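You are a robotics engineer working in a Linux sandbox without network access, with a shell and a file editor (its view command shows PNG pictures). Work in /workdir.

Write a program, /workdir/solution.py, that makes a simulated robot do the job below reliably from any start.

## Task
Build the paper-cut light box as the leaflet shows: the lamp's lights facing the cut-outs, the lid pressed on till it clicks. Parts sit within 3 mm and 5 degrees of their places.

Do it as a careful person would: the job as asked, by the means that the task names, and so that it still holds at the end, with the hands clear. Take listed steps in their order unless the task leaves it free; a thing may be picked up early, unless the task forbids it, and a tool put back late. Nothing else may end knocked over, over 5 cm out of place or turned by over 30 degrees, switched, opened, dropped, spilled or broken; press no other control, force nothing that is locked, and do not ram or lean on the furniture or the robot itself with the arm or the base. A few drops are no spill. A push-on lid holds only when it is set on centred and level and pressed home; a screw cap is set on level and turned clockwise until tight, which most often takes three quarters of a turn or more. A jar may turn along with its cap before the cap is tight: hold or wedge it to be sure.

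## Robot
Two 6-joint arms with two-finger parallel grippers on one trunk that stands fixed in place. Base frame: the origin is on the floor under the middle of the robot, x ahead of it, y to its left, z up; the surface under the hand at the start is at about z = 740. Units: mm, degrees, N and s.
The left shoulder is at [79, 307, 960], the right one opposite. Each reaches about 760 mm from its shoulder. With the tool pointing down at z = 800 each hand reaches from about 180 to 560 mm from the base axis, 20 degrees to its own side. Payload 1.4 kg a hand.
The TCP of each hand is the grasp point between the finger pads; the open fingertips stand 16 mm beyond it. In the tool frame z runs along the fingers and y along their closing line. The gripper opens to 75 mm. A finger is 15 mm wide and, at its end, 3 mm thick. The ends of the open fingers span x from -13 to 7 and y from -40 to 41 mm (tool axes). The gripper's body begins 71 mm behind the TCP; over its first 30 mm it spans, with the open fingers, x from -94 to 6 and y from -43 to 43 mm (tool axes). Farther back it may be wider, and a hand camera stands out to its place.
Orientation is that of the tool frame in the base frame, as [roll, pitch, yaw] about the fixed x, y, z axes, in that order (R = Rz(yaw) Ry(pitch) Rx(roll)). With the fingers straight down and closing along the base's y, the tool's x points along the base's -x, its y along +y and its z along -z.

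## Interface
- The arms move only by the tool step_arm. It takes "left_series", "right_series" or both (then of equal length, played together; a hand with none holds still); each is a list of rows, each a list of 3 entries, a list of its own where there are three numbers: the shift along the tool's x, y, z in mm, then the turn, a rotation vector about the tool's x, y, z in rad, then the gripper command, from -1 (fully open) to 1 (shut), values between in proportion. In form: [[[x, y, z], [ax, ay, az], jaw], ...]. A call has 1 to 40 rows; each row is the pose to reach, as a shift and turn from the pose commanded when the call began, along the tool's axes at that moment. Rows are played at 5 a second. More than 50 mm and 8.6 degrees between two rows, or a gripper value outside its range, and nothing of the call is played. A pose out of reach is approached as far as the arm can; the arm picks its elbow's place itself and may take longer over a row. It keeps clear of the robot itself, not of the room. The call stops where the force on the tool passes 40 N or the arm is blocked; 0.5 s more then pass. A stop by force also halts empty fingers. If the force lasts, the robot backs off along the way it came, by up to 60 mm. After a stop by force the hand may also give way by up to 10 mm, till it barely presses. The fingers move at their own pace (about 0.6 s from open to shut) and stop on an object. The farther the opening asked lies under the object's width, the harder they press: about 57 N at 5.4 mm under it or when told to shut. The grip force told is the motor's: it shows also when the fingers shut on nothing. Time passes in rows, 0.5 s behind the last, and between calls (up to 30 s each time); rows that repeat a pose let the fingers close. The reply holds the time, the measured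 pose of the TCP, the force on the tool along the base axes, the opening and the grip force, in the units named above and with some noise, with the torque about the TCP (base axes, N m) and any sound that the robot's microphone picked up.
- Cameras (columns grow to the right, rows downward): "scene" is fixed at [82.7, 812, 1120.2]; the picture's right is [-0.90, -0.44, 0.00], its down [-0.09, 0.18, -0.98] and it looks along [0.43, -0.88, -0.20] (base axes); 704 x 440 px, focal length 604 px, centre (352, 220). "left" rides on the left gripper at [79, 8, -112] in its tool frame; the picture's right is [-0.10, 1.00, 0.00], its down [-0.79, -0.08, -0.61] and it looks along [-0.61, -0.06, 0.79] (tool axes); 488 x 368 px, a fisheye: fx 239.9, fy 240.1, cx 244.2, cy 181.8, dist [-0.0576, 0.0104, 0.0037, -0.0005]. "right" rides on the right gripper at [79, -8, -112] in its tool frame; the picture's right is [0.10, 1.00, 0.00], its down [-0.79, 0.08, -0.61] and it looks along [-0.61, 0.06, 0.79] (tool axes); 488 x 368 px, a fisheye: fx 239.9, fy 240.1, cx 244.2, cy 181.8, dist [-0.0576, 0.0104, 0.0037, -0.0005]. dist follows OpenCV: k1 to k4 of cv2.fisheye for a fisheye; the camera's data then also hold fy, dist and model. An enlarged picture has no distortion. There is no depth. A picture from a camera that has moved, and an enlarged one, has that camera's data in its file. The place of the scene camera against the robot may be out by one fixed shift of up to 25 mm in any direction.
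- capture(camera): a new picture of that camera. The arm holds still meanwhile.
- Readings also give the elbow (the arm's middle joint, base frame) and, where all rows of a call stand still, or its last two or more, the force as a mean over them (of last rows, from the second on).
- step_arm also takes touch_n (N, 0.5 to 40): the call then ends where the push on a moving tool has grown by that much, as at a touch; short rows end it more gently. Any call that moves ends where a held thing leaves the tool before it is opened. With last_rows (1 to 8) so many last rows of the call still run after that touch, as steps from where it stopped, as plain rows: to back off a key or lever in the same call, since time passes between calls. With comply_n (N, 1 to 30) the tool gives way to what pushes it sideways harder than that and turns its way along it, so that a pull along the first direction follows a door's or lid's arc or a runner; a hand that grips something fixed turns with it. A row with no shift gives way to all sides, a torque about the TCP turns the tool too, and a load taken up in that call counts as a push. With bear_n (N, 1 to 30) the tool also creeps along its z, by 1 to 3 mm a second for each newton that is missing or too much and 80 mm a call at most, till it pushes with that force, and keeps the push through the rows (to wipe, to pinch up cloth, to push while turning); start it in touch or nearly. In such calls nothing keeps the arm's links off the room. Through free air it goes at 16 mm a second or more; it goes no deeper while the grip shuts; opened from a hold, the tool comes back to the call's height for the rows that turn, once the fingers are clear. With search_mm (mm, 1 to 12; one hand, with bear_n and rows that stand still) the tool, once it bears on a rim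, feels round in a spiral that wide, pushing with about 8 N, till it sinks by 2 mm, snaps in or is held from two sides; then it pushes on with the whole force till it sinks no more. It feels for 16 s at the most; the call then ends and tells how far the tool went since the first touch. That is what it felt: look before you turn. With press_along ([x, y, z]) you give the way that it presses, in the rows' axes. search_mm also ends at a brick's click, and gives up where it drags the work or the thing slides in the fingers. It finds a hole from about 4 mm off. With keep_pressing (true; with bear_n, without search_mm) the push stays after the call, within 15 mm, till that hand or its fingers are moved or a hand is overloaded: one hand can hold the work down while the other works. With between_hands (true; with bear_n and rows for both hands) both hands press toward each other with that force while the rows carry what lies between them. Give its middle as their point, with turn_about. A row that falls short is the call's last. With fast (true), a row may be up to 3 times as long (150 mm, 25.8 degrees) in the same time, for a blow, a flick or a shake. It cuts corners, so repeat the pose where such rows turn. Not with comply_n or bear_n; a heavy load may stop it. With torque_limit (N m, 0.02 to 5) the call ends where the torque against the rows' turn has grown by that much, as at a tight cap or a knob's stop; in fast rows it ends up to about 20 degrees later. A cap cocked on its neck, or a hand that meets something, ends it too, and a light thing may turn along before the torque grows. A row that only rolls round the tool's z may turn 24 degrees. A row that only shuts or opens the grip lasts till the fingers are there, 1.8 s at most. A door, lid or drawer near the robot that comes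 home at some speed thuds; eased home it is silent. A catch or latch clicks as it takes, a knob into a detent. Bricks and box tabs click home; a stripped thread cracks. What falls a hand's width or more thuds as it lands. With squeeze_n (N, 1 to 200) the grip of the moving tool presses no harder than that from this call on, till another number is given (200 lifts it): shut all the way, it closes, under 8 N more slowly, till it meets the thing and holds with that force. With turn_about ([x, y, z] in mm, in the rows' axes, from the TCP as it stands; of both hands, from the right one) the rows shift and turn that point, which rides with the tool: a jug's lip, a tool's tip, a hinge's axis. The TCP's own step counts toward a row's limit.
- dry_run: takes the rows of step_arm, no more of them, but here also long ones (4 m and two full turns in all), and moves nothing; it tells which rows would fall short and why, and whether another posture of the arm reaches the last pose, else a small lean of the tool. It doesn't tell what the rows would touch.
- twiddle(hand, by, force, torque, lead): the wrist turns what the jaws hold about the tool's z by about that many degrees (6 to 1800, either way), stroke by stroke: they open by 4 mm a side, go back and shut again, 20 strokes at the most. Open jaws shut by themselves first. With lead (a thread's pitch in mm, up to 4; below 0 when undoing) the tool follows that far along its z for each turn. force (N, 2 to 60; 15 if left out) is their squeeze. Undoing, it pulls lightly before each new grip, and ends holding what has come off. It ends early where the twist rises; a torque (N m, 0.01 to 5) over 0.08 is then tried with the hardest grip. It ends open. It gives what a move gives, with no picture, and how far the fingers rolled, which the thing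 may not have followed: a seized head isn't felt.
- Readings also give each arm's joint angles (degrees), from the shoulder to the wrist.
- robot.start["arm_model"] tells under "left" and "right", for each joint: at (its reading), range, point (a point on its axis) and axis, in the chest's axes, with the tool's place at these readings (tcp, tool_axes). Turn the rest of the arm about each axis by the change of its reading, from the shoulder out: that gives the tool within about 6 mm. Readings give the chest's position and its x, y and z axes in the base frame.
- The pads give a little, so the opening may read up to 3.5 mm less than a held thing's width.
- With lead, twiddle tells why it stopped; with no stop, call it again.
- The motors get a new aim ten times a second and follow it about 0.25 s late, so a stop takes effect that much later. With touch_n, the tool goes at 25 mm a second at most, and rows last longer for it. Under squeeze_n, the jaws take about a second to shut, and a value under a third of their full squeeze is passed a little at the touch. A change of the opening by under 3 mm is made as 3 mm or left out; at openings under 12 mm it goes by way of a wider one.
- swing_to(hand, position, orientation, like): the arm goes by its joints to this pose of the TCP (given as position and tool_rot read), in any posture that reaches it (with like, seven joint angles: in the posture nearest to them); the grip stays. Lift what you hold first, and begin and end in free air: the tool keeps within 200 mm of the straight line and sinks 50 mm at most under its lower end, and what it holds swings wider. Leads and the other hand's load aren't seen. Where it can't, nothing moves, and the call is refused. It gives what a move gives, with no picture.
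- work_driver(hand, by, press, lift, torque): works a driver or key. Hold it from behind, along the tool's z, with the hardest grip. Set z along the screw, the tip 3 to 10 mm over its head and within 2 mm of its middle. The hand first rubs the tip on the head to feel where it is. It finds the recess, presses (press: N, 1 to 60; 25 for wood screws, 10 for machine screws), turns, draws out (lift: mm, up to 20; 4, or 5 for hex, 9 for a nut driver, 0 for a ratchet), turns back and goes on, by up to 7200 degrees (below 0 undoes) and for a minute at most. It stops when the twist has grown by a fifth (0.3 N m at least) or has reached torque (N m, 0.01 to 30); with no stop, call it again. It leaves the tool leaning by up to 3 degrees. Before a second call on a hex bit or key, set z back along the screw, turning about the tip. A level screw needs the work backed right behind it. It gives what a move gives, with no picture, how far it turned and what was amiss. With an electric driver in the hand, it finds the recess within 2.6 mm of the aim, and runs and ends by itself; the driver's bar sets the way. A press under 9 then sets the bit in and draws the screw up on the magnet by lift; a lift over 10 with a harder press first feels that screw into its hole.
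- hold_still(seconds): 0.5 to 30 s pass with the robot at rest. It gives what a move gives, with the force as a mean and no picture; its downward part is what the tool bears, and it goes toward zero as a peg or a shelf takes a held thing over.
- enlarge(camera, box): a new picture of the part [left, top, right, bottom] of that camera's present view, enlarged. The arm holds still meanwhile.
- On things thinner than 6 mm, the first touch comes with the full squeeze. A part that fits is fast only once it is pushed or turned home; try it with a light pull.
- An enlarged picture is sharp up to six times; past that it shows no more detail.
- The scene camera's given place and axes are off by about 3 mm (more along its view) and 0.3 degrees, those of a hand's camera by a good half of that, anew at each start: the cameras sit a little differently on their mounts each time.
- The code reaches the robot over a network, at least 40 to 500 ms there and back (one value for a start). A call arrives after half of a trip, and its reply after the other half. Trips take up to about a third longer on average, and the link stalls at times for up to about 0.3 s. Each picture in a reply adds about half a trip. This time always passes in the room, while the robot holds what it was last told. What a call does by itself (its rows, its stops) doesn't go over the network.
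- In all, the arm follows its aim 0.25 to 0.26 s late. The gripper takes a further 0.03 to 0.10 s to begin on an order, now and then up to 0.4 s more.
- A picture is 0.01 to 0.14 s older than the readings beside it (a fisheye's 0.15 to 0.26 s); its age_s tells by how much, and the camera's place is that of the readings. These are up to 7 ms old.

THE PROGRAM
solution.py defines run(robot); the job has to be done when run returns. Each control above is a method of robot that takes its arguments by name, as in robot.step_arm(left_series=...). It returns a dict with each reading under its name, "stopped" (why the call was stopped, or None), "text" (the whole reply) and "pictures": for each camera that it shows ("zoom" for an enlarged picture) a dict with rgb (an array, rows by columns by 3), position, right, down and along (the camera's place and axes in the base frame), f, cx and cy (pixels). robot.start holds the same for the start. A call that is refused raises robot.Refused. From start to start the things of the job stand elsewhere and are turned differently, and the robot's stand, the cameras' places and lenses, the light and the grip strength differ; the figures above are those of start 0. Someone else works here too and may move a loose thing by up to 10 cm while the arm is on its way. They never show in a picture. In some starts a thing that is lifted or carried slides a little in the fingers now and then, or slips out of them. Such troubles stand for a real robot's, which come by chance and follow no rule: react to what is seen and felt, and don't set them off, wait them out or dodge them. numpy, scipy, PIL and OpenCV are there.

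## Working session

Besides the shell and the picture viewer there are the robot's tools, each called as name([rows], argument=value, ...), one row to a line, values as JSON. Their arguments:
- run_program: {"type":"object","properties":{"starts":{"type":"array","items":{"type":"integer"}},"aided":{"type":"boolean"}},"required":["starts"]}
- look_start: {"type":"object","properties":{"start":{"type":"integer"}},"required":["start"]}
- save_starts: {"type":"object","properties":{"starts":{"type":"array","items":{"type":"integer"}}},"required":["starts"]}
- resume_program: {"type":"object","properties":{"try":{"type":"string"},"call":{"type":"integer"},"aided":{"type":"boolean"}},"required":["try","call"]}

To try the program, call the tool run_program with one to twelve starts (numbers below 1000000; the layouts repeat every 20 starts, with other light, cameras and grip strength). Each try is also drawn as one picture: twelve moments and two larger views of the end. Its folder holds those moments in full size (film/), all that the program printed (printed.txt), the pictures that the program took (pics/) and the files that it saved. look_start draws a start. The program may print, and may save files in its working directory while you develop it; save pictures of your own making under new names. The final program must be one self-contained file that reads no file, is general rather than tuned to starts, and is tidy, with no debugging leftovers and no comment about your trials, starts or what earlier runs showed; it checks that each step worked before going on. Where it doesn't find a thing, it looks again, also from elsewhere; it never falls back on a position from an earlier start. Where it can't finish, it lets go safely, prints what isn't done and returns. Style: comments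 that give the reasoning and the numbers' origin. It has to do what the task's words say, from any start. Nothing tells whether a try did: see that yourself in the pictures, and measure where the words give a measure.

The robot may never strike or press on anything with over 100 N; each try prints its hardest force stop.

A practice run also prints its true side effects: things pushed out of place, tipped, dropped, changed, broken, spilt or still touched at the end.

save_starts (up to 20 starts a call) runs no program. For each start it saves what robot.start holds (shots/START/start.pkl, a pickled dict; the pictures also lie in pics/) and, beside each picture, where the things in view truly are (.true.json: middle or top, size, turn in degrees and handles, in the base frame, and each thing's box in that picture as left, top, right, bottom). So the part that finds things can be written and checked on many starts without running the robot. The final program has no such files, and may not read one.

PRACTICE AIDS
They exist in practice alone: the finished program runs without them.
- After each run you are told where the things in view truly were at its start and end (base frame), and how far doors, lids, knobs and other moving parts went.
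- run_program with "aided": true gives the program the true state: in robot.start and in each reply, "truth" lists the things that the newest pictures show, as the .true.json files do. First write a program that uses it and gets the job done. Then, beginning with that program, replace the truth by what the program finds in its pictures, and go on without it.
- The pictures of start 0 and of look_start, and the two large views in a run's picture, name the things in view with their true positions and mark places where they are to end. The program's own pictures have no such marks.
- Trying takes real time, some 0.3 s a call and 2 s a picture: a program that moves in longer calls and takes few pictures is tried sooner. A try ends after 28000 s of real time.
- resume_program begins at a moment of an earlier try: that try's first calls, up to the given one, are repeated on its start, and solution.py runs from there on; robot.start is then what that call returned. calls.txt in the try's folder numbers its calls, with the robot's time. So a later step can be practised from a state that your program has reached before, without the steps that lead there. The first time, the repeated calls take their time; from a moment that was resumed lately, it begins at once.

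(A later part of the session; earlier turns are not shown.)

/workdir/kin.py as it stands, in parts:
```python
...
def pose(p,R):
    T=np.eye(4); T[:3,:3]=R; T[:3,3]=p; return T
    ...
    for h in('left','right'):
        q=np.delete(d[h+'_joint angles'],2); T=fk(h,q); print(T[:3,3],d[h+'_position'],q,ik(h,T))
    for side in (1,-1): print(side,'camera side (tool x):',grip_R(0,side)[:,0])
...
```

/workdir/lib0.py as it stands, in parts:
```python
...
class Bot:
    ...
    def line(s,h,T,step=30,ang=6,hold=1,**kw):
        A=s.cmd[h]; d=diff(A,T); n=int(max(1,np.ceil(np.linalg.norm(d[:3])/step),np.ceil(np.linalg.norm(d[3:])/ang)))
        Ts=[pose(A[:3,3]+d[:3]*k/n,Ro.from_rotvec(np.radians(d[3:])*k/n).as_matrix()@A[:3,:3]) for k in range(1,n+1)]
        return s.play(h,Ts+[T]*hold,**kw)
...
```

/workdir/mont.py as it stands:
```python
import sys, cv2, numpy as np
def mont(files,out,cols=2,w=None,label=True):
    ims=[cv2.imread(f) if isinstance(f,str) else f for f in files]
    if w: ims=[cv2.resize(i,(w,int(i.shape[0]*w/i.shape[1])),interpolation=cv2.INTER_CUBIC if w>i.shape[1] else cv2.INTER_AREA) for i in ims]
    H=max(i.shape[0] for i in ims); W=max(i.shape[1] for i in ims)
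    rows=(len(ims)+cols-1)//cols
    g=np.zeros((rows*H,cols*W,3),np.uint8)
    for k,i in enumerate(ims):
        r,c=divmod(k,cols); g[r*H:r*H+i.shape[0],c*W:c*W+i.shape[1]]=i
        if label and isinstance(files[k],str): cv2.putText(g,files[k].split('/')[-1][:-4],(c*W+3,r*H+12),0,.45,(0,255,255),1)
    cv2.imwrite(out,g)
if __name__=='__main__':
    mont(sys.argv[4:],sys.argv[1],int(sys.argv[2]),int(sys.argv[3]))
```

run_program(starts=[12], aided=true)

```text
start 12: the program ran to its end; ended at 121 s after 124 calls; force stops 0; side effects: none; picture: runs/006_start12/film.png
truly, at the start (base frame, mm): snowman cut-out middle [390.0, -250.0, 798.0], turned -90.0 degrees; fir tree cut-out middle [280.0, 200.0, 798.0], turned -90.0 degrees; village cut-out middle [280.0, -250.0, 798.0], turned -90.0 degrees; mountain cut-out middle [470.0, 200.0, 798.0], turned -90.0 degrees; night sky cut-out middle [375.0, 200.0, 798.0], turned -90.0 degrees; battery lamp panel middle [485.0, -250.0, 797.0], turned -90.0 degrees; light box lid middle [296.0, 29.0, 767.0], turned -76.0 degrees; light box frame middle [430.0, -25.0, 806.0], turned -90.0 degrees; light box board middle [370.0, -25.0, 753.0], turned -90.0 degrees; light box leaflet middle [637.0, 80.0, 873.0], turned -89.0 degrees
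truly, at the end (base frame, mm): snowman cut-out middle [390.0, -250.0, 798.0], turned -90.0 degrees; fir tree cut-out middle [280.0, 200.0, 798.0], turned -90.0 degrees; village cut-out middle [280.0, -250.0, 798.0], turned -90.0 degrees; mountain cut-out middle [470.0, 200.0, 798.0], turned -90.0 degrees; night sky cut-out middle [375.0, 200.0, 798.0], turned -90.0 degrees; battery lamp panel middle [485.0, -250.0, 797.0], turned -90.0 degrees; light box lid middle [296.0, 29.0, 767.0], turned -76.0 degrees; light box frame middle [431.0, -26.0, 806.0], turned -89.0 degrees; light box board middle [370.0, -25.0, 753.0], turned -90.0 degrees; light box leaflet middle [637.0, 80.0, 873.0], turned -89.0 degrees
 0.54  1.11 -0.39] q [ 18.8  25.3  96.2  44.5  58.3 112.6] F [-1.0, -2.0, 2.7] w 75.1 0.1
right margin 28.059702553058337
 right t 10.5 err [ 4.1   1.4  -3.2   0.7   0.27 -0.57] dq [ 0.03  1.05 -0.45 -0.54 -0.71  0.65] q [-10.   22.3 103.   59.4  64.7  79.6] F [6.6, -1.3, -0.7] w 75.1 0.1
right margin 30.280145857738084
 right t 14.7 err [ 1.17  1.04 -0.57  0.42  1.05 -1.09] dq [-0.38  1.13 -0.9   0.68 -0.59  0.73] q [ 15.8   2.7 117.8  58.4  90.   22.5] F [6.6, 0.5, 1.1] w 75.1 0.1
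right margin 28.594834873598103
 right t 17.3 err [-0.36 -3.41  0.97 -0.1  -0.82  0.51] dq [-0.07 -1.03  1.05 -0.61  0.51 -0.59] q [ 35.8  19.6 100.   58.8  88.6  24.2] F [-5.1, -3.9, -0.9] w 75.1 0.0
right margin 36.6521669061685
 right t 21.7 err [ 0.   -1.9  -2.1  -1.09  0.94 -0.34] dq [ 0.25  0.74 -0.53  0.43  1.08  0.65] q [  6.9  -5.8 131.4  49.5  51.4 -80.7] F [5.3, 0.8, 1.3] w 75.1 0.0
right margin 35.258603296460876
 right t 24.3 err [ 3.5   1.2   6.2   0.6  -0.7   0.09] dq [-0.29 -0.76 -0.64  0.83 -0.34 -0.39] q [ 28.8  10.1 139.1   4.3  51.5 -52.2] F [1.2, -0.1, 3.7] w 75.1 0.0
right margin 28.30036331754028
 right t 26.9 err [-2.8  -1.8  -9.2  -0.08  1.79 -0.75] dq [-0.43  0.88  0.97 -0.5  -0.75  0.49] q [ 30.    9.7 102.   59.2  72.1 -57.5] F [0.1, -1.2, -4.9] w 75.1 0.0
left margin 2.831087041996696
 left t 34.9 err [ 3.    2.4   8.5   0.68 -1.49 -0.18] dq [-0.15 -0.93 -1.06  1.12  1.06 -0.67] q [ 20.9  23.9  98.   43.1  58.7 114.5] F [1.3, 1.1, 2.7] w 75.1 0.1
left margin 30.006174199749992
 left t 37.5 err [ 4.3  -1.7  -2.   -0.6   0.45  0.59] dq [ 0.12  1.12 -0.71 -0.26 -0.61  0.71] q [ -1.7  16.3 110.9  53.8  64.4  88.7] F [5.3, 0.1, -0.7] w 75.1 0.1
left margin 31.905103812005954
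 left t 41.7 err [ 5.35 -2.24 -0.8  -0.37 -0.02  0.74] dq [-0.2   1.16 -0.91 -0.39 -0.27  0.5 ] q [ 19.    3.4 117.3  55.7  85.9  25.5] F [6.1, -0.7, 0.5] w 75.1 0.0
left margin 12.391346471846205
 left t 44.5 err [-0.86  2.45  2.   -0.1  -0.85  0.46] dq [-0.04 -1.4   1.6  -0.91  0.44  0.46] q [40.4 35.2 76.2 74.7 84.6 19.3] F [-7.4, 6.3, -1.2] w 75.1 0.1
left margin 35.697876232152815
 left t 48.7 err [ 0.8  -0.4  -5.8   1.09  1.02  0.47] dq [ 0.27  1.26 -0.77  0.6   0.75  0.66] q [ 26.4  19.2  88.7  52.9  55.5 -56.7] F [7.4, -4.0, 1.5] w 75.1 0.0
real 56.43142056465149
right margin 8.29146199342803
 right t 57.7 err [-4.4 -5.9 -1.6 -1.3  0.  -0. ] dq [-0.25 -0.94  1.03  0.67  1.19 -0.61] q [ 16.1  22.7  94.5  52.4  57.8 109.1] F [-7.3, -1.9, -1.0] w 75.1 0.0
real 94.90453696250916
```

```bash
cd /workdir; R=runs/006_start12; python3 - <<'E'
import pickle,numpy as np,cv2,sys
from mont import mont
np.set_printoptions(precision=2,suppress=True,linewidth=200)
L=pickle.load(open('runs/006_start12/log.pkl','rb'))
ims=[]
for i,p in enumerate(L):
    im=np.ascontiguousarray(p['rgb'][...,::-1]); im=cv2.resize(im,(260,int(260*im.shape[0]/im.shape[1])),interpolation=cv2.INTER_AREA); cv2.putText(im,str(i),(3,15),0,.55,(0,0,255),2); ims.append(im)
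    t=[t for t in p['last'].get('truth',[]) if 'frame' in t['name']]
    print(i,t[0]['centre'][:2] if t else '',end='; ')
mont(ims[:42],'pics/m1.png',7)
s=np.load('runs/006_start12/stair.npy'); print(); print(np.c_[s[:,0],s[:,1:]-s[:,:1]][::2])
E
```

```text
0 [430.0, -25.0]; 1 [430.0, -25.0]; 2 [430.0, -25.0]; 3 [430.0, -25.0]; 4 [430.0, -25.0]; 5 [430.0, -25.0]; 6 [430.0, -25.0]; 7 [430.0, -25.0]; 8 [430.0, -25.0]; 9 [430.0, -25.0]; 10 [430.0, -25.0]; 11 [430.0, -25.0]; 12 [430.0, -25.0]; 13 [430.0, -25.0]; 14 [430.0, -25.0]; 15 [430.0, -25.0]; 16 [430.0, -25.0]; 17 [430.0, -25.0]; 18 [430.0, -25.0]; 19 [430.0, -25.0]; 20 [431.0, -26.0]; 21 [431.0, -26.0]; 22 [431.0, -26.0]; 23 [431.0, -26.0]; 24 [431.0, -26.0]; 25 [431.0, -26.0]; 26 [431.0, -26.0]; 27 [431.0, -26.0]; 28 [431.0, -26.0]; 29 [431.0, -26.0]; 30 [431.0, -26.0]; 31 [431.0, -26.0]; 32 [431.0, -26.0]; 33 [431.0, -26.0]; 34 [431.0, -26.0]; 35 [431.0, -26.0]; 36 [431.0, -26.0]; 37 [431.0, -26.0]; 38 [431.0, -26.0]; 39 [431.0, -26.0]; 40 [431.0, -26.0]; 41 [431.0, -26.0]; 42 [431.0, -26.0]; 43 [431.0, -26.0]; 44 [431.0, -26.0]; 45 [431.0, -26.0]; 46 [431.0, -26.0]; 47 [431.0, -26.0]; 48 [431.0, -26.0]; 
[[ 0.25 -0.46 -1.    0.73  0.42  0.97 -0.75]
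 [ 0.75 -0.4  -1.13  0.27 -0.15  0.46 -0.62]
 [ 1.25 -0.41 -0.99 -0.27 -0.3  -0.04 -0.79]
 [ 1.5  -0.47 -0.92 -0.41 -0.35 -0.31 -0.62]
 [ 2.   -0.6  -1.11 -0.67 -0.61 -0.81 -0.63]
 [ 2.5  -0.44 -1.03 -0.89 -0.55 -0.92 -0.82]
 [ 3.   -0.41 -0.8  -0.67 -0.38 -0.95 -0.79]
 [ 2.75 -0.17 -0.6  -0.3  -0.18 -0.64 -0.38]
 [ 2.25  0.08 -0.12  0.13  0.4  -0.11  0.01]
 [ 1.75  0.35  0.39  0.53  0.77  0.39  0.41]
 [ 1.5   0.43  0.61  0.77  0.44  0.57  0.71]
 [ 1.    0.37  0.99  1.17  0.52  1.08  0.69]
 [ 0.5   0.48  1.51  0.59  1.02  1.41  0.49]
 [ 0.    0.45  1.37  0.74  0.17  1.18  0.59]
 [-0.25  0.64  1.64  0.67  0.54  1.38  0.79]
 [-0.75  0.55  1.4   1.03  0.56  1.38  0.68]
 [-1.25  0.49  1.15  1.18  0.29  1.35  0.76]
 [-1.5   0.31  1.52  0.59  0.61  1.01  0.32]
 [-2.    0.39  1.44  1.08  0.65  1.11  0.62]
 [-2.5   0.29  1.53  1.32  0.67  1.07  0.56]
 [-3.    0.31  1.76  1.    0.93  1.    0.42]
 [-2.75  0.09  1.3   0.54  0.31  0.66  0.14]
 [-2.25 -0.12  0.79  0.14 -0.33  0.18 -0.26]
 [-1.75 -0.39  0.22 -0.18 -0.86 -0.31 -0.63]
 [-1.5  -0.35  0.08 -0.54 -0.73 -0.54 -0.33]
 [-1.   -0.39 -0.42 -0.69 -0.99 -0.98 -0.35]
 [-0.5  -0.38 -0.88 -0.7  -1.   -1.01 -0.39]
 [ 0.   -0.44 -1.25 -0.37 -0.96 -0.9  -0.58]
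 [ 0.25 -0.5  -0.93 -0.65 -0.76 -0.87 -0.69]
 [ 0.75 -0.49 -1.04 -0.53 -0.87 -0.91 -0.52]]
```

View /workdir/pics/m1.png

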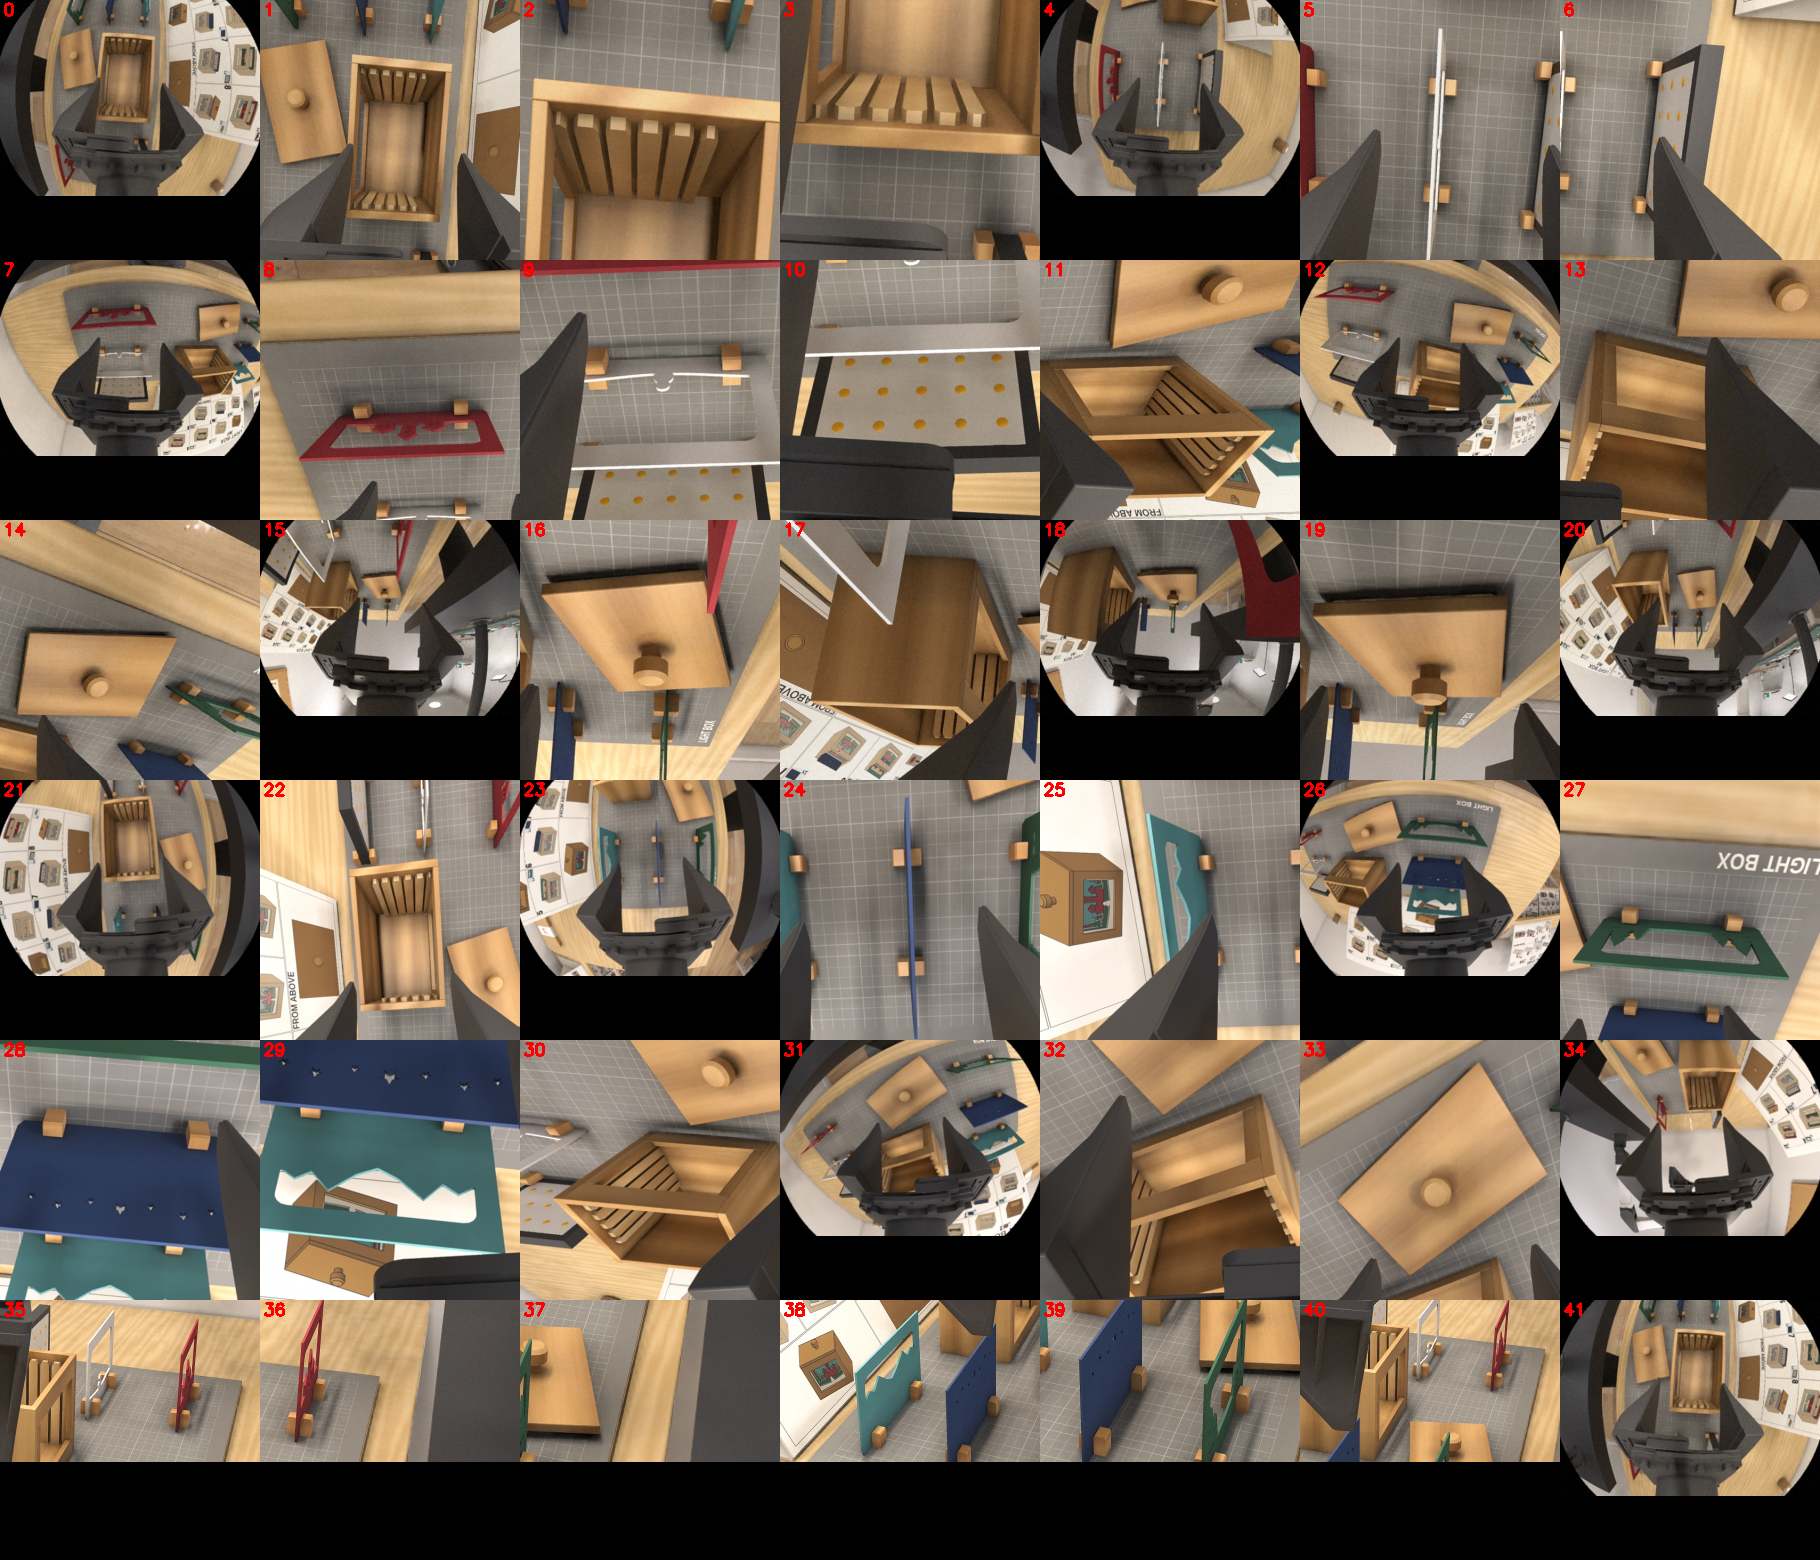

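```bash
cd /workdir; cat > vis0.py <<'E'
import numpy as np, cv2, pickle
from kin import *
from scipy.optimize import least_squares
def campose_of(p): 
    R=np.c_[p['right'],p['down'],p['along']]; U,_,V=np.linalg.svd(R); return pose(p['position'],U@V)
def projc(p,X):
    x,y,z=X[...,0],X[...,1],X[...,2]
    if p.get('model')=='fisheye':
        r=np.hypot(x,y)+1e-12; t=np.arctan2(r,z); k=p['dist']; t2=t*t; td=t*(1+t2*(k[0]+t2*(k[1]+t2*(k[2]+t2*k[3]))))/r
        return np.stack([p['f']*td*x+p['cx']-.5,p['fy']*td*y+p['cy']-.5],-1)
    z=np.maximum(z,1e-3)
    return np.stack([p['f']*x/z+p['cx']-.5,p['f']*y/z+p['cy']-.5],-1)
def tr(T,X): return X@T[:3,:3].T+T[:3,3]
def ex(v): return pose(v[:3],Ro.from_rotvec(v[3:]).as_matrix())
inv=np.linalg.inv
def pnp(p,X,u,T0):
    f=lambda v:(projc(p,tr(inv(T0@ex(v)),X))-u).ravel()
    r=least_squares(f,np.zeros(6),x_scale=[1,1,1,.005,.005,.005]); return T0@ex(r.x),np.abs(r.fun).max()
def ortho(p,T,O,A,B,ra,rb,s=6,grid=10):
    a=np.arange(ra[0]*s,ra[1]*s)/s; b=np.arange(rb[0]*s,rb[1]*s)/s
    X=np.array(O,float)+a[None,:,None]*np.array(A,float)+b[:,None,None]*np.array(B,float)
    u=projc(p,tr(inv(T),X)).astype(np.float32); im=cv2.remap(p['rgb'][...,::-1].copy(),u[...,0],u[...,1],cv2.INTER_CUBIC)
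    for v in range(int(np.ceil(ra[0])),int(ra[1])):
        x=int(round((v-ra[0])*s)); cv2.line(im,(x,0),(x,10 if v%5==0 else 4),(255,0,0),1)
        if v%grid==0: cv2.putText(im,str(v),(x-8,22),0,.4,(255,0,0),1); im[::4,x]=(255,0,0)
    for v in range(int(np.ceil(rb[0])),int(rb[1])):
        y=int(round((v-rb[0])*s)); cv2.line(im,(0,y),(10 if v%5==0 else 4,y),(255,0,0),1)
        if v%grid==0: cv2.putText(im,str(v),(12,y+4),0,.4,(255,0,0),1); im[y,::4]=(255,0,0)
    return im
E
python3 - <<'E'
import pickle,cv2,numpy as np
from mont import mont
L=pickle.load(open('runs/006_start12/log.pkl','rb'))
mont([cv2.resize(L[i]['rgb'][...,::-1],None,fx=2,fy=2,interpolation=cv2.INTER_CUBIC) for i in (1,11)],'pics/m1.png',2)
E
```

```text
(no output)
```

View /workdir/pics/m1.png

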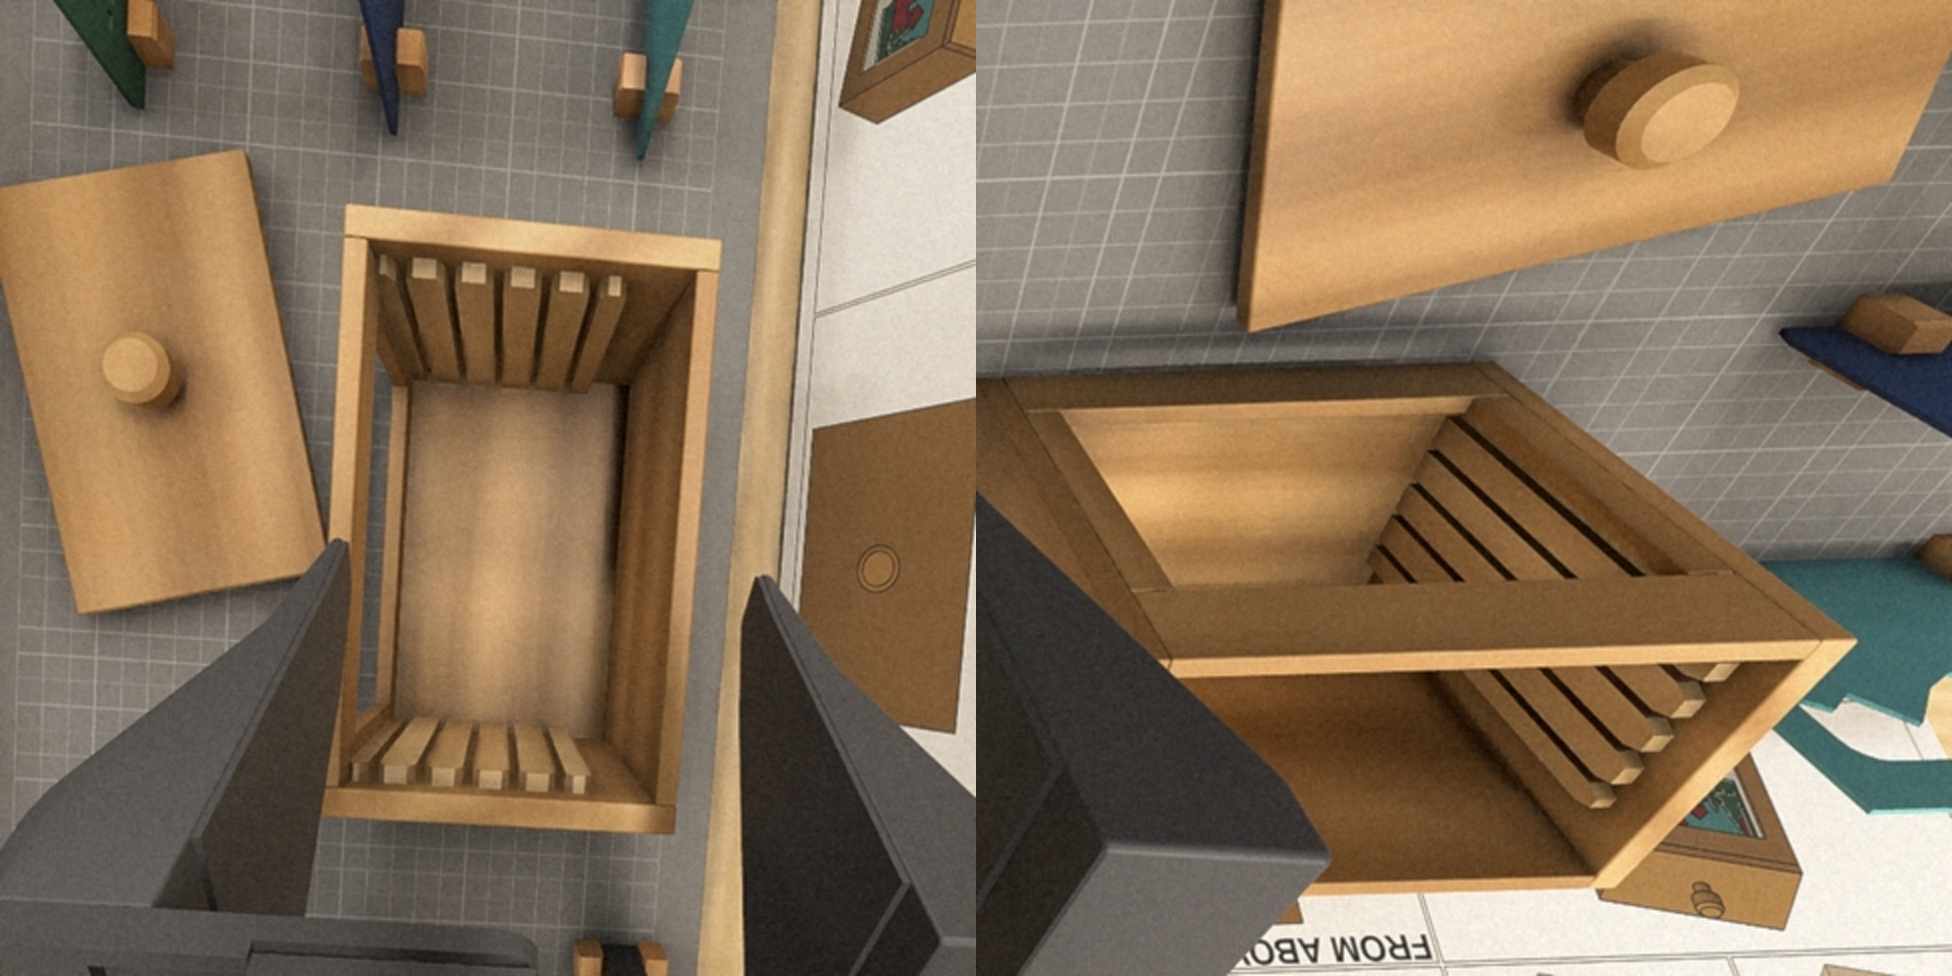

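```bash
cd /workdir; cat > t1.py <<'E'
from vis0 import *
from mont import mont
L=pickle.load(open('runs/006_start12/log.pkl','rb'))
F=pose([430,-25,748],np.eye(3))
T0=inv(F)@campose_of(L[1])
X=np.array([[-48,78,116],[48,78,116],[48,-78,116],[-48,-78,116.]]); u=np.array([[347,204],[722,241],[674,834],[324,816]])/2-.25
T,e=pnp(L[1],X,u,T0); print(e,T[:3,3],T0[:3,3],np.degrees(Ro.from_matrix(T[:3,:3]@T0[:3,:3].T).as_rotvec()))
a=ortho(L[2],T,[0,0,116],[1,0,0],[0,1,0],(-52,52),(60,84),9)
b=ortho(L[2],T,[0,65,0],[1,0,0],[0,0,1],(-52,52),(0,120),9)[::1]
c=ortho(L[3],T,[0,0,116],[1,0,0],[0,1,0],(-52,52),(-84,-55),9)
d=ortho(L[3],T,[0,-65,0],[1,0,0],[0,0,1],(-52,52),(60,120),9)
mont([np.vstack([a,c,d]),b],'pics/m1.png',2)
E
python3 t1.py
```

```text
1.0636986879832193 [ -6.03 -12.3  331.24] [ -7.4 -17.5 327.3] [-2.37  1.11 -0.76]
```

View /workdir/pics/m1.png

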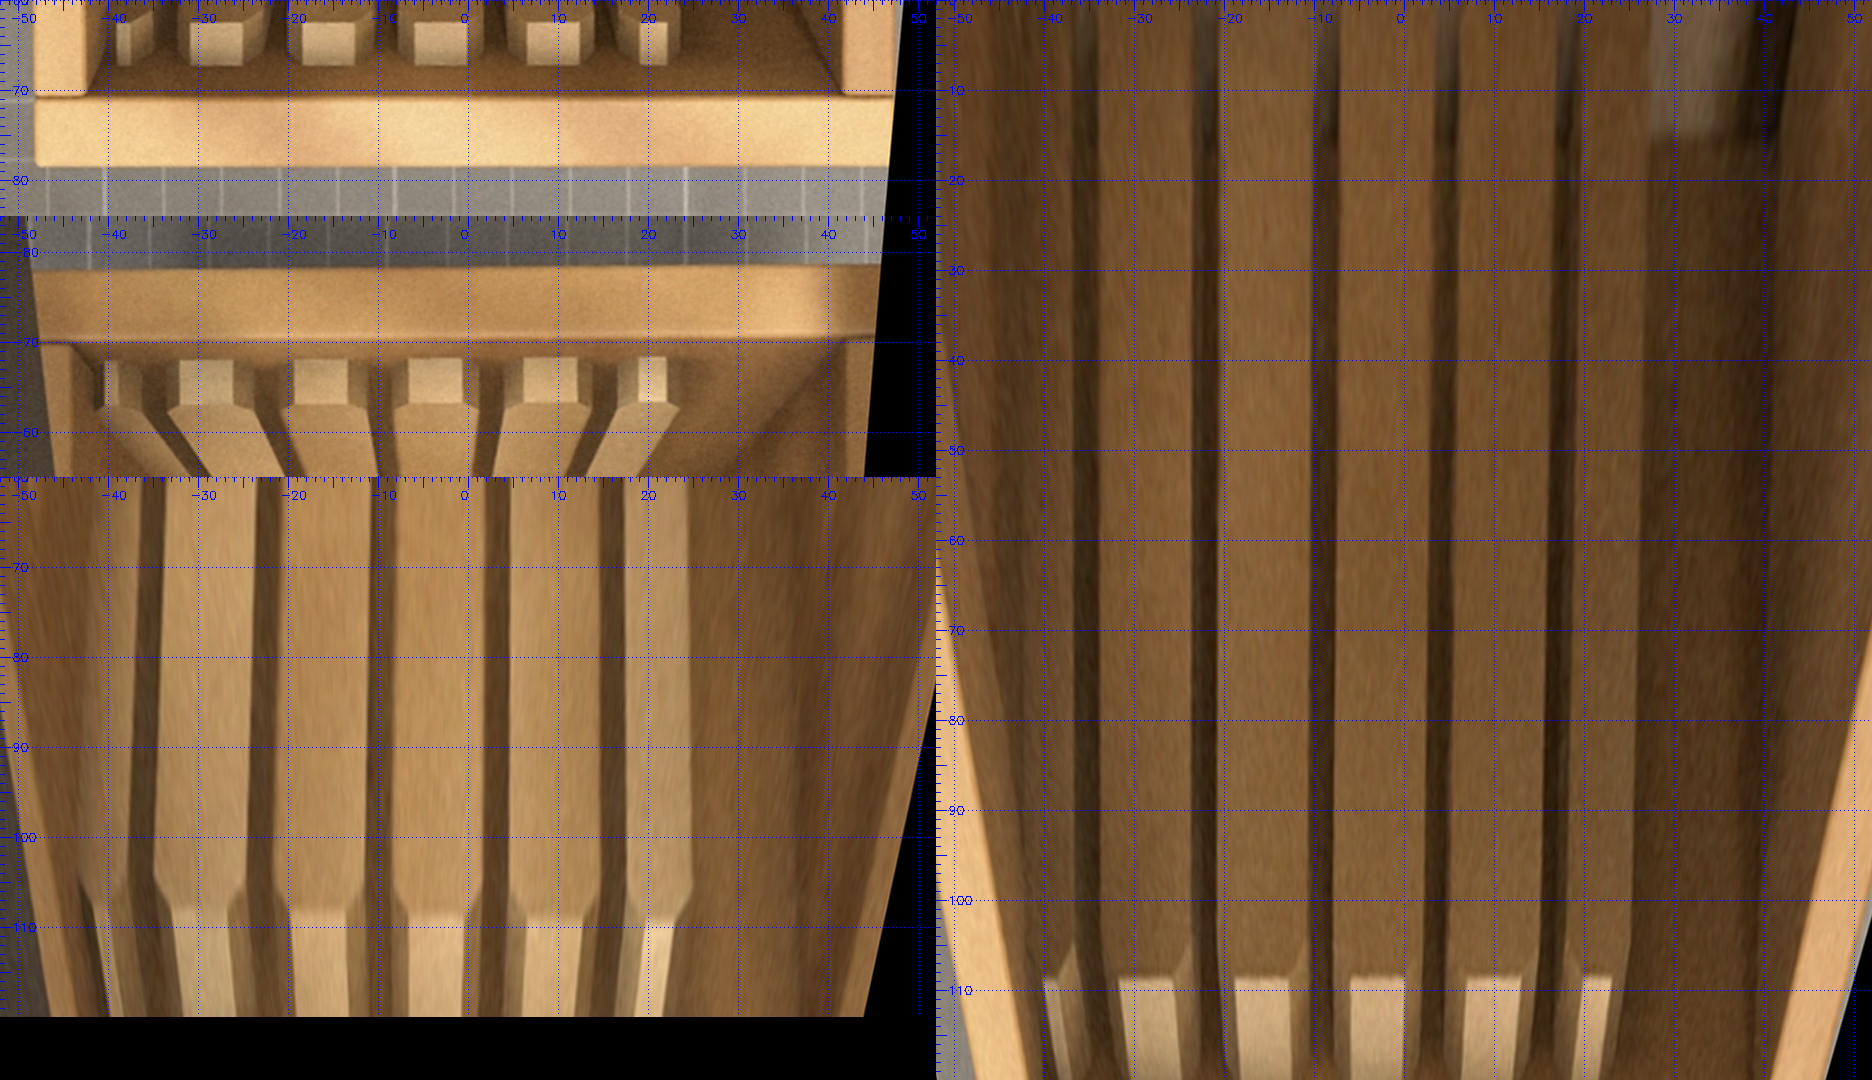

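```bash
cd /workdir; cat > vis1.py <<'E'
from vis0 import *
from scipy.ndimage import map_coordinates
def box_edges(lo,hi,skip_bottom=False):
    E=[]
    for ax in range(3):
        a,b=[i for i in range(3) if i!=ax]
        for va in (lo[a],hi[a]):
            for vb in (lo[b],hi[b]):
                p=np.zeros(3); p[a]=va; p[b]=vb; q=p.copy(); p[ax]=lo[ax]; q[ax]=hi[ax]
                if skip_bottom and p[2]==q[2]==lo[2]: continue
                E.append((p,q))
    return E
def loop(P,close=True):
    P=np.array(P,float); return [(P[i],P[(i+1)%len(P)]) for i in range(len(P) if close else len(P)-1)]
def rect(x,y,z): return loop([[-x,-y,z],[x,-y,z],[x,y,z],[-x,y,z]])
def hidden(eye,X,boxes):
    "boxes (n,2,3); eye and X in the same frame"
    if len(boxes)==0: return np.zeros(len(X),bool)
    d=(X-eye)[:,None,:]; d=np.where(np.abs(d)<1e-9,1e-9,d)
    a=(boxes[None,:,0]+.25-eye)/d; b=(boxes[None,:,1]-.25-eye)/d
    t0=np.minimum(a,b).max(-1); t1=np.maximum(a,b).min(-1)
    return ((t0<t1)&(t0<1)&(t1>0)).any(1)
def samples(E,step):
    X=[];D=[];I=[]
    for i,(p,q) in enumerate(E):
        l=np.linalg.norm(q-p); n=max(1,int(round(l/step)))
        t=(np.arange(n)+.5)/n
        X.append(p+t[:,None]*(q-p)); D.append(np.repeat(((q-p)/l)[None],n,0)); I+= [i]*n
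    return np.vstack(X),np.vstack(D),np.array(I)
def feat(p):
    if 'feat' not in p:
        f=np.log(cv2.GaussianBlur(p['rgb'].astype(np.float32),(0,0),.6)+12)
        p['feat']=np.dstack([f.mean(2),1.5*(f[...,0]-f[...,2]),1.5*(f[...,1]-.5*f[...,0]-.5*f[...,2])])
    return p['feat']
def normals(p,Xc,Dc):
    u=projc(p,Xc); t=projc(p,Xc+Dc*.5)-u; l=np.linalg.norm(t,axis=-1,keepdims=True)+1e-9; t=t/l
    return u,np.stack([-t[...,1],t[...,0]],-1),2*l[...,0]
def profile(p,u,n,R):
    s=np.arange(-R-1,R+1.01,.5); t=np.c_[n[:,1],-n[:,0]]; acc=0
    for k in(-1.2,0,1.2):
        w=(u[:,None]+s[None,:,None]*n[:,None]+k*t[:,None]).astype(np.float32)
        acc=acc+cv2.remap(feat(p),w[...,0],w[...,1],cv2.INTER_CUBIC,borderMode=cv2.BORDER_REPLICATE)/3
    return s[1:-1],np.linalg.norm(acc[:,2:]-acc[:,:-2],axis=-1)
def find(p,u,n,R):
    s,g=profile(p,u,n,R); c=g[:,1:-1]; pk=(c>=g[:,:-2])&(c>g[:,2:])
    sc=np.where(pk,np.minimum(c,.25)*np.exp(-.5*(s[1:-1]/(R*.7))**2),0); k=sc.argmax(1); i=np.arange(len(u))
    a,b,d=g[i,k],g[i,k+1],g[i,k+2]; off=s[k+1]+.25*(a-d)/np.minimum(a-2*b+d,-1e-6)
    return off,np.where(sc[i,k]>0,b,0)
def oriented(p,sig):
    key=('or',sig)
    if key not in p:
        f=feat(p); gx=cv2.Sobel(f,-1,1,0,scale=1/8); gy=cv2.Sobel(f,-1,0,1,scale=1/8)
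        xx=(gx*gx).sum(2); yy=(gy*gy).sum(2); xy=(gx*gy).sum(2); out=[]
        for k in range(12):
            a=2*k*np.pi/12; g=np.sqrt(np.maximum((xx-yy)*np.cos(a)+2*xy*np.sin(a),0))
            g=np.clip(g/.12,0,1); g=cv2.GaussianBlur(g,(0,0),sig)
            out.append(g-cv2.GaussianBlur(g,(0,0),4*sig))
        p[key]=np.array(out)
    return p[key]
def inside(p,u,m=3):
    H,W=p['rgb'].shape[:2]; ok=(u[...,0]>m)&(u[...,0]<W-1-m)&(u[...,1]>m)&(u[...,1]<H-1-m)
    if p.get('model')=='fisheye': ok&=np.hypot(u[...,0]-p['cx'],u[...,1]-p['cy'])<235
    return ok
E
cat > t2.py <<'E'
from vis1 import *
from mont import mont
L=pickle.load(open('runs/006_start12/log.pkl','rb'))
PAR=dict(ys=70.3,xf=42.,xb=42.,yr=65.3,x0=-35.5,pitch=13.,sw=3.,cw=2.,zc=104.,zr=108.,fl=6.,wy=60.,w0=16.,w1=92.)
def frame_model(P):
    g=type('P',(),P)
    E=rect(48,78,116)+loop([[-g.xf,-g.ys,116],[g.xb,-g.ys,116],[g.xb,g.ys,116],[-g.xf,g.ys,116]])+rect(48,78,0)
    E+=[(np.array([x,y,0.]),np.array([x,y,116.])) for x in(-48,48) for y in(-78,78)]
    for x in(-48,-g.xf): E+=loop([[x,-g.wy,g.w0],[x,g.wy,g.w0],[x,g.wy,g.w1],[x,-g.wy,g.w1]])
    B=[[[-48,-78,0],[48,-g.ys,116]],[[-48,g.ys,0],[48,78,116]],[[g.xb,-78,0],[48,78,116]],[[-48,-78,0],[48,78,g.fl]],
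       [[-48,-78,0],[-g.xf,78,g.w0]],[[-48,-78,g.w1],[-g.xf,78,116]],[[-48,-78,0],[-g.xf,-g.wy,116]],[[-48,g.wy,0],[-g.xf,78,116]]]
    c=g.x0+g.pitch*np.arange(5); lo=np.r_[-g.xf,c+g.sw/2]; hi=np.r_[c-g.sw/2,25]
    for s in(-1,1):
        for i,(a,b) in enumerate(zip(lo,hi)):
            y=s*g.yr
            B.append([[a,min(y,s*72),0],[b,max(y,s*72),g.zc]])
            if i: E.append((np.array([a,y,g.fl]),np.array([a,y,g.zc])))
            E.append((np.array([b,y,g.fl]),np.array([b,y,g.zc])))
            if 0<i<5: E+=loop([[a+g.cw,y,g.zr],[b-g.cw,y,g.zr],[b-g.cw,s*g.ys,g.zr],[a+g.cw,s*g.ys,g.zr]])
    return E,np.array(B,float)
HOLD=[(-40,-225),(-150,225),(-150,-225),(40,225),(-55,225),(55,-225)]
def rest_model():
    E=loop([[-210,-350,0],[90,-350,0],[90,350,0],[-210,350,0]]); B=[]
    for i,(x,y) in enumerate(HOLD):
        t,w,h=(7.5,69,98) if i==5 else (1,69.5,100)
        lo,hi=np.array([x-t,y-w,0.]),np.array([x+t,y+w,h]); E+=box_edges(lo,hi,True); B.append([lo,hi])
    return E,np.array(B)
def model(P):
    a,b=frame_model(P); c,d=rest_model(); return a+c,np.vstack([b,d])
def dark(p,u):
    im=p['rgb'].astype(int); m=((im.max(2)<95)&(im.max(2)-im.min(2)<16)).astype(np.uint8)
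    m=cv2.dilate(cv2.morphologyEx(m,cv2.MORPH_OPEN,np.ones((9,9))),np.ones((7,7))); k=np.clip(u.round().astype(int),0,[im.shape[1]-1,im.shape[0]-1]); return m[k[:,1],k[:,0]]>0
def coarse(p,T,X,D,B,n=12):
    v=~hidden(T[:3,3],X,B); X,D=X[v],D[v]; Xc=tr(inv(T),X); Dc=D@T[:3,:3]
    G=oriented(p,2.); res=[]
    u,nn,l=normals(p,Xc,Dc); ok=inside(p,u,-20)&(Xc[:,2]>0); Xc,Dc=Xc[ok],Dc[ok]; o=np.round(np.arctan2(nn[ok,1],nn[ok,0])/np.pi*12).astype(int)%12; w=np.minimum(l[ok],1.5)
    r=np.radians(np.array([(a,b,c) for a in np.arange(-8,8.1,.7) for b in np.arange(-8,8.1,.7) for c in np.arange(-7.5,7.6,1.5)]))
    Rs=Ro.from_rotvec(r).as_matrix(); sc=[]
    for k in range(0,len(Rs),500):
        u=projc(p,np.einsum('nj,kji->kni',Xc,Rs[k:k+500])); ok=inside(p,u); ui=np.where(ok[...,None],u,0).round().astype(int)
        sc.append((G[o[None],ui[...,1],ui[...,0]]*ok*w).sum(1))
    sc=np.concatenate(sc); out=[]
    for _ in range(n):
        k=sc.argmax(); out.append(T@pose([0,0,0],Rs[k])); sc[np.linalg.norm((r-r[k])*[1,1,.5],axis=1)<np.radians(1.3)]=-1e9
    return out
def meas_edges(p,T,X,D,B,R):
    Xc=tr(inv(T),X); u,n,l=normals(p,Xc,D@T[:3,:3]); ok=inside(p,u)&(Xc[:,2]>10)&~hidden(T[:3,3],X,B)&~dark(p,u)
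    i=np.where(ok)[0]
    if len(i)==0: return i,u[i],n[i],np.zeros(0),np.zeros(0)
    off,g=find(p,u[i],n[i],R); return i,u[i]+off[:,None]*n[i],n[i],np.clip((g-.02)/.06,0,1)*np.minimum(l[i]/p['f']*240,1),off
def refine(ps,T,X,D,B,Rs=(6,4,3,2,2)):
    for R in Rs:
        H=np.diag([1/400]*3+[100.]*3); b=np.zeros(6); M=[(p,*meas_edges(p,T,X,D,B,R*(p['f']/240)**.6)) for p in ps]; v=np.zeros(6)
        for it in range(3):
            A=H.copy(); b=-H@v
            for p,i,m,n,w,off in M:
                if len(i)==0: continue
                f=lambda v:((projc(p,tr(inv(T@ex(v)),X[i]))-m)*n).sum(1)
                r=f(v); st=np.diag([.1]*3+[1e-3]*3); J=np.array([(f(v+d)-r)/d.sum() for d in st]).T
                ww=w/(1+(r/(R*.25*(p['f']/240)**.6))**2)*(240/p['f'])**.6; A+=J.T@(J*ww[:,None]); b-=J.T@(ww*r)
            v=v+np.linalg.solve(A,b)
        T=T@ex(v)
    return T,sum((w*np.exp(-.5*(off/.7)**2)).sum() for p,i,m,n,w,off in M)
def draw(p,T,X,D,B,s=2):
    im=cv2.resize(p['rgb'][...,::-1],None,fx=s,fy=s,interpolation=cv2.INTER_CUBIC); i,m,n,w,off=meas_edges(p,T,X,D,B,2)
    for a,ww,o in zip(projc(p,tr(inv(T),X[i])),w,off): cv2.circle(im,tuple(((a+.5)*s).astype(int)),1,(0,255,0) if ww>.1 and abs(o)<.8 else (0,0,255),-1)
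    return im
if __name__=='__main__':
    E,B=model(PAR); X,D,I=samples(E,4); X2,D2,_=samples(E,12)
    groups=[]
    for k,p in enumerate(L):
        if p['cam']=='scene': continue
        if p['box'] is None: groups.append([k])
        else: groups[-1].append(k)
    ims=[]; out={}
    for g in groups:
        p=L[g[0]]; F=pose([430,-25,748],np.eye(3)); T0=inv(F)@campose_of(p)
        c=[refine([p],T,X,D,B) for T in coarse(p,T0,X2,D2,B,6)]; c.sort(key=lambda a:-a[1]); T=c[0][0]
        T,s=refine([L[k] for k in g],T,X,D,B,(3,2,2)); out[tuple(g)]=T
        print(g,p['cam'],np.round([a[1] for a in c]),T[:3,3]-T0[:3,3],np.degrees(Ro.from_matrix(T[:3,:3]@T0[:3,:3].T).as_rotvec()))
        ims.append(draw(p,T,X,D,B,1))
    pickle.dump(out,open('poses6.pkl','wb')); mont(ims[:12],'pics/m1.png',4)
E
time python3 t2.py
```

```text
[0, 1, 2, 3] right [547. 498. 419. 339. 321. 290.] [ 4.21 -3.21  1.65] [-0.38  1.61 -0.39]
[4, 5, 6] right [219. 218. 218. 179. 158. 114.] [3.69 0.41 4.1 ] [ 0.64  1.18 -0.52]
[7, 8, 9, 10, 11] right [510. 385. 344. 309. 301. 292.] [ 0.33 -2.87  4.23] [ 0.33  1.46 -0.68]
[12, 13, 14] right [561. 560. 560. 424. 391. 281.] [ 1.72 -4.6   3.88] [-0.61  1.11 -0.66]
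[15, 16, 17] right [379. 376. 375. 359. 213. 210.] [ 0.59 -4.66 -1.7 ] [ 0.51  1.38 -0.35]
[18, 19] right [271. 262. 199. 199. 190. 189.] [ 4.1  -4.11  0.49] [-0.58  1.61 -0.29]
[20] right [390. 390. 390. 358. 337. 241.] [ 1.97 -7.16 -0.67] [-0.06  1.42 -0.56]
[21, 22] left [448. 388. 376. 359. 316. 235.] [ 1.45  1.97 -0.16] [ 0.33 -0.24  1.09]
[23, 24, 25] left [280. 279. 278. 250. 207. 205.] [ 1.29 -0.86 -0.83] [ 0.65 -0.58  1.5 ]
[26, 27, 28, 29, 30] left [499. 498. 480. 412. 349. 317.] [-0.67 -2.56 -1.38] [-0.15 -0.73  1.63]
[31, 32, 33] left [451. 424. 368. 333. 272. 244.] [-3.91 -2.92 -3.97] [-0.03 -1.19  1.49]
[34] left [398. 389. 355. 351. 311. 293.] [-4.54  1.29  0.79] [0.35 0.48 0.53]
[41] right [470. 467. 375. 370. 364. 279.] [ 3.87 -3.63  2.35] [ 0.02  1.6  -0.74]
[42] right [463. 462. 376. 366. 326. 265.] [ 4.47 -4.03  2.05] [ 0.17  1.53 -0.84]
[43] right [446. 367. 355. 355. 295. 243.] [ 2.86 -2.17  1.26] [ 0.19  1.8  -0.6 ]
[44] right [467. 397. 361. 359. 339. 268.] [ 2.62 -1.98  1.04] [ 0.05  1.8  -0.51]
[45] right [490. 487. 422. 409. 388. 380.] [ 2.27 -0.22  2.3 ] [-0.32  1.73 -0.2 ]
[46] right [479. 414. 406. 372. 351. 346.] [ 1.96 -0.35  2.52] [-0.25  1.75 -0.14]
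[47] right [474. 437. 419. 389. 373. 337.] [ 3.11 -3.18  3.15] [-0.13  1.54 -0.43]
[48] right [482. 464. 416. 414. 382. 246.] [ 2.84 -2.41  3.82] [-0.29  1.42 -0.51]
real	0m34.062s
user	0m33.376s
sys	0m0.852s
```

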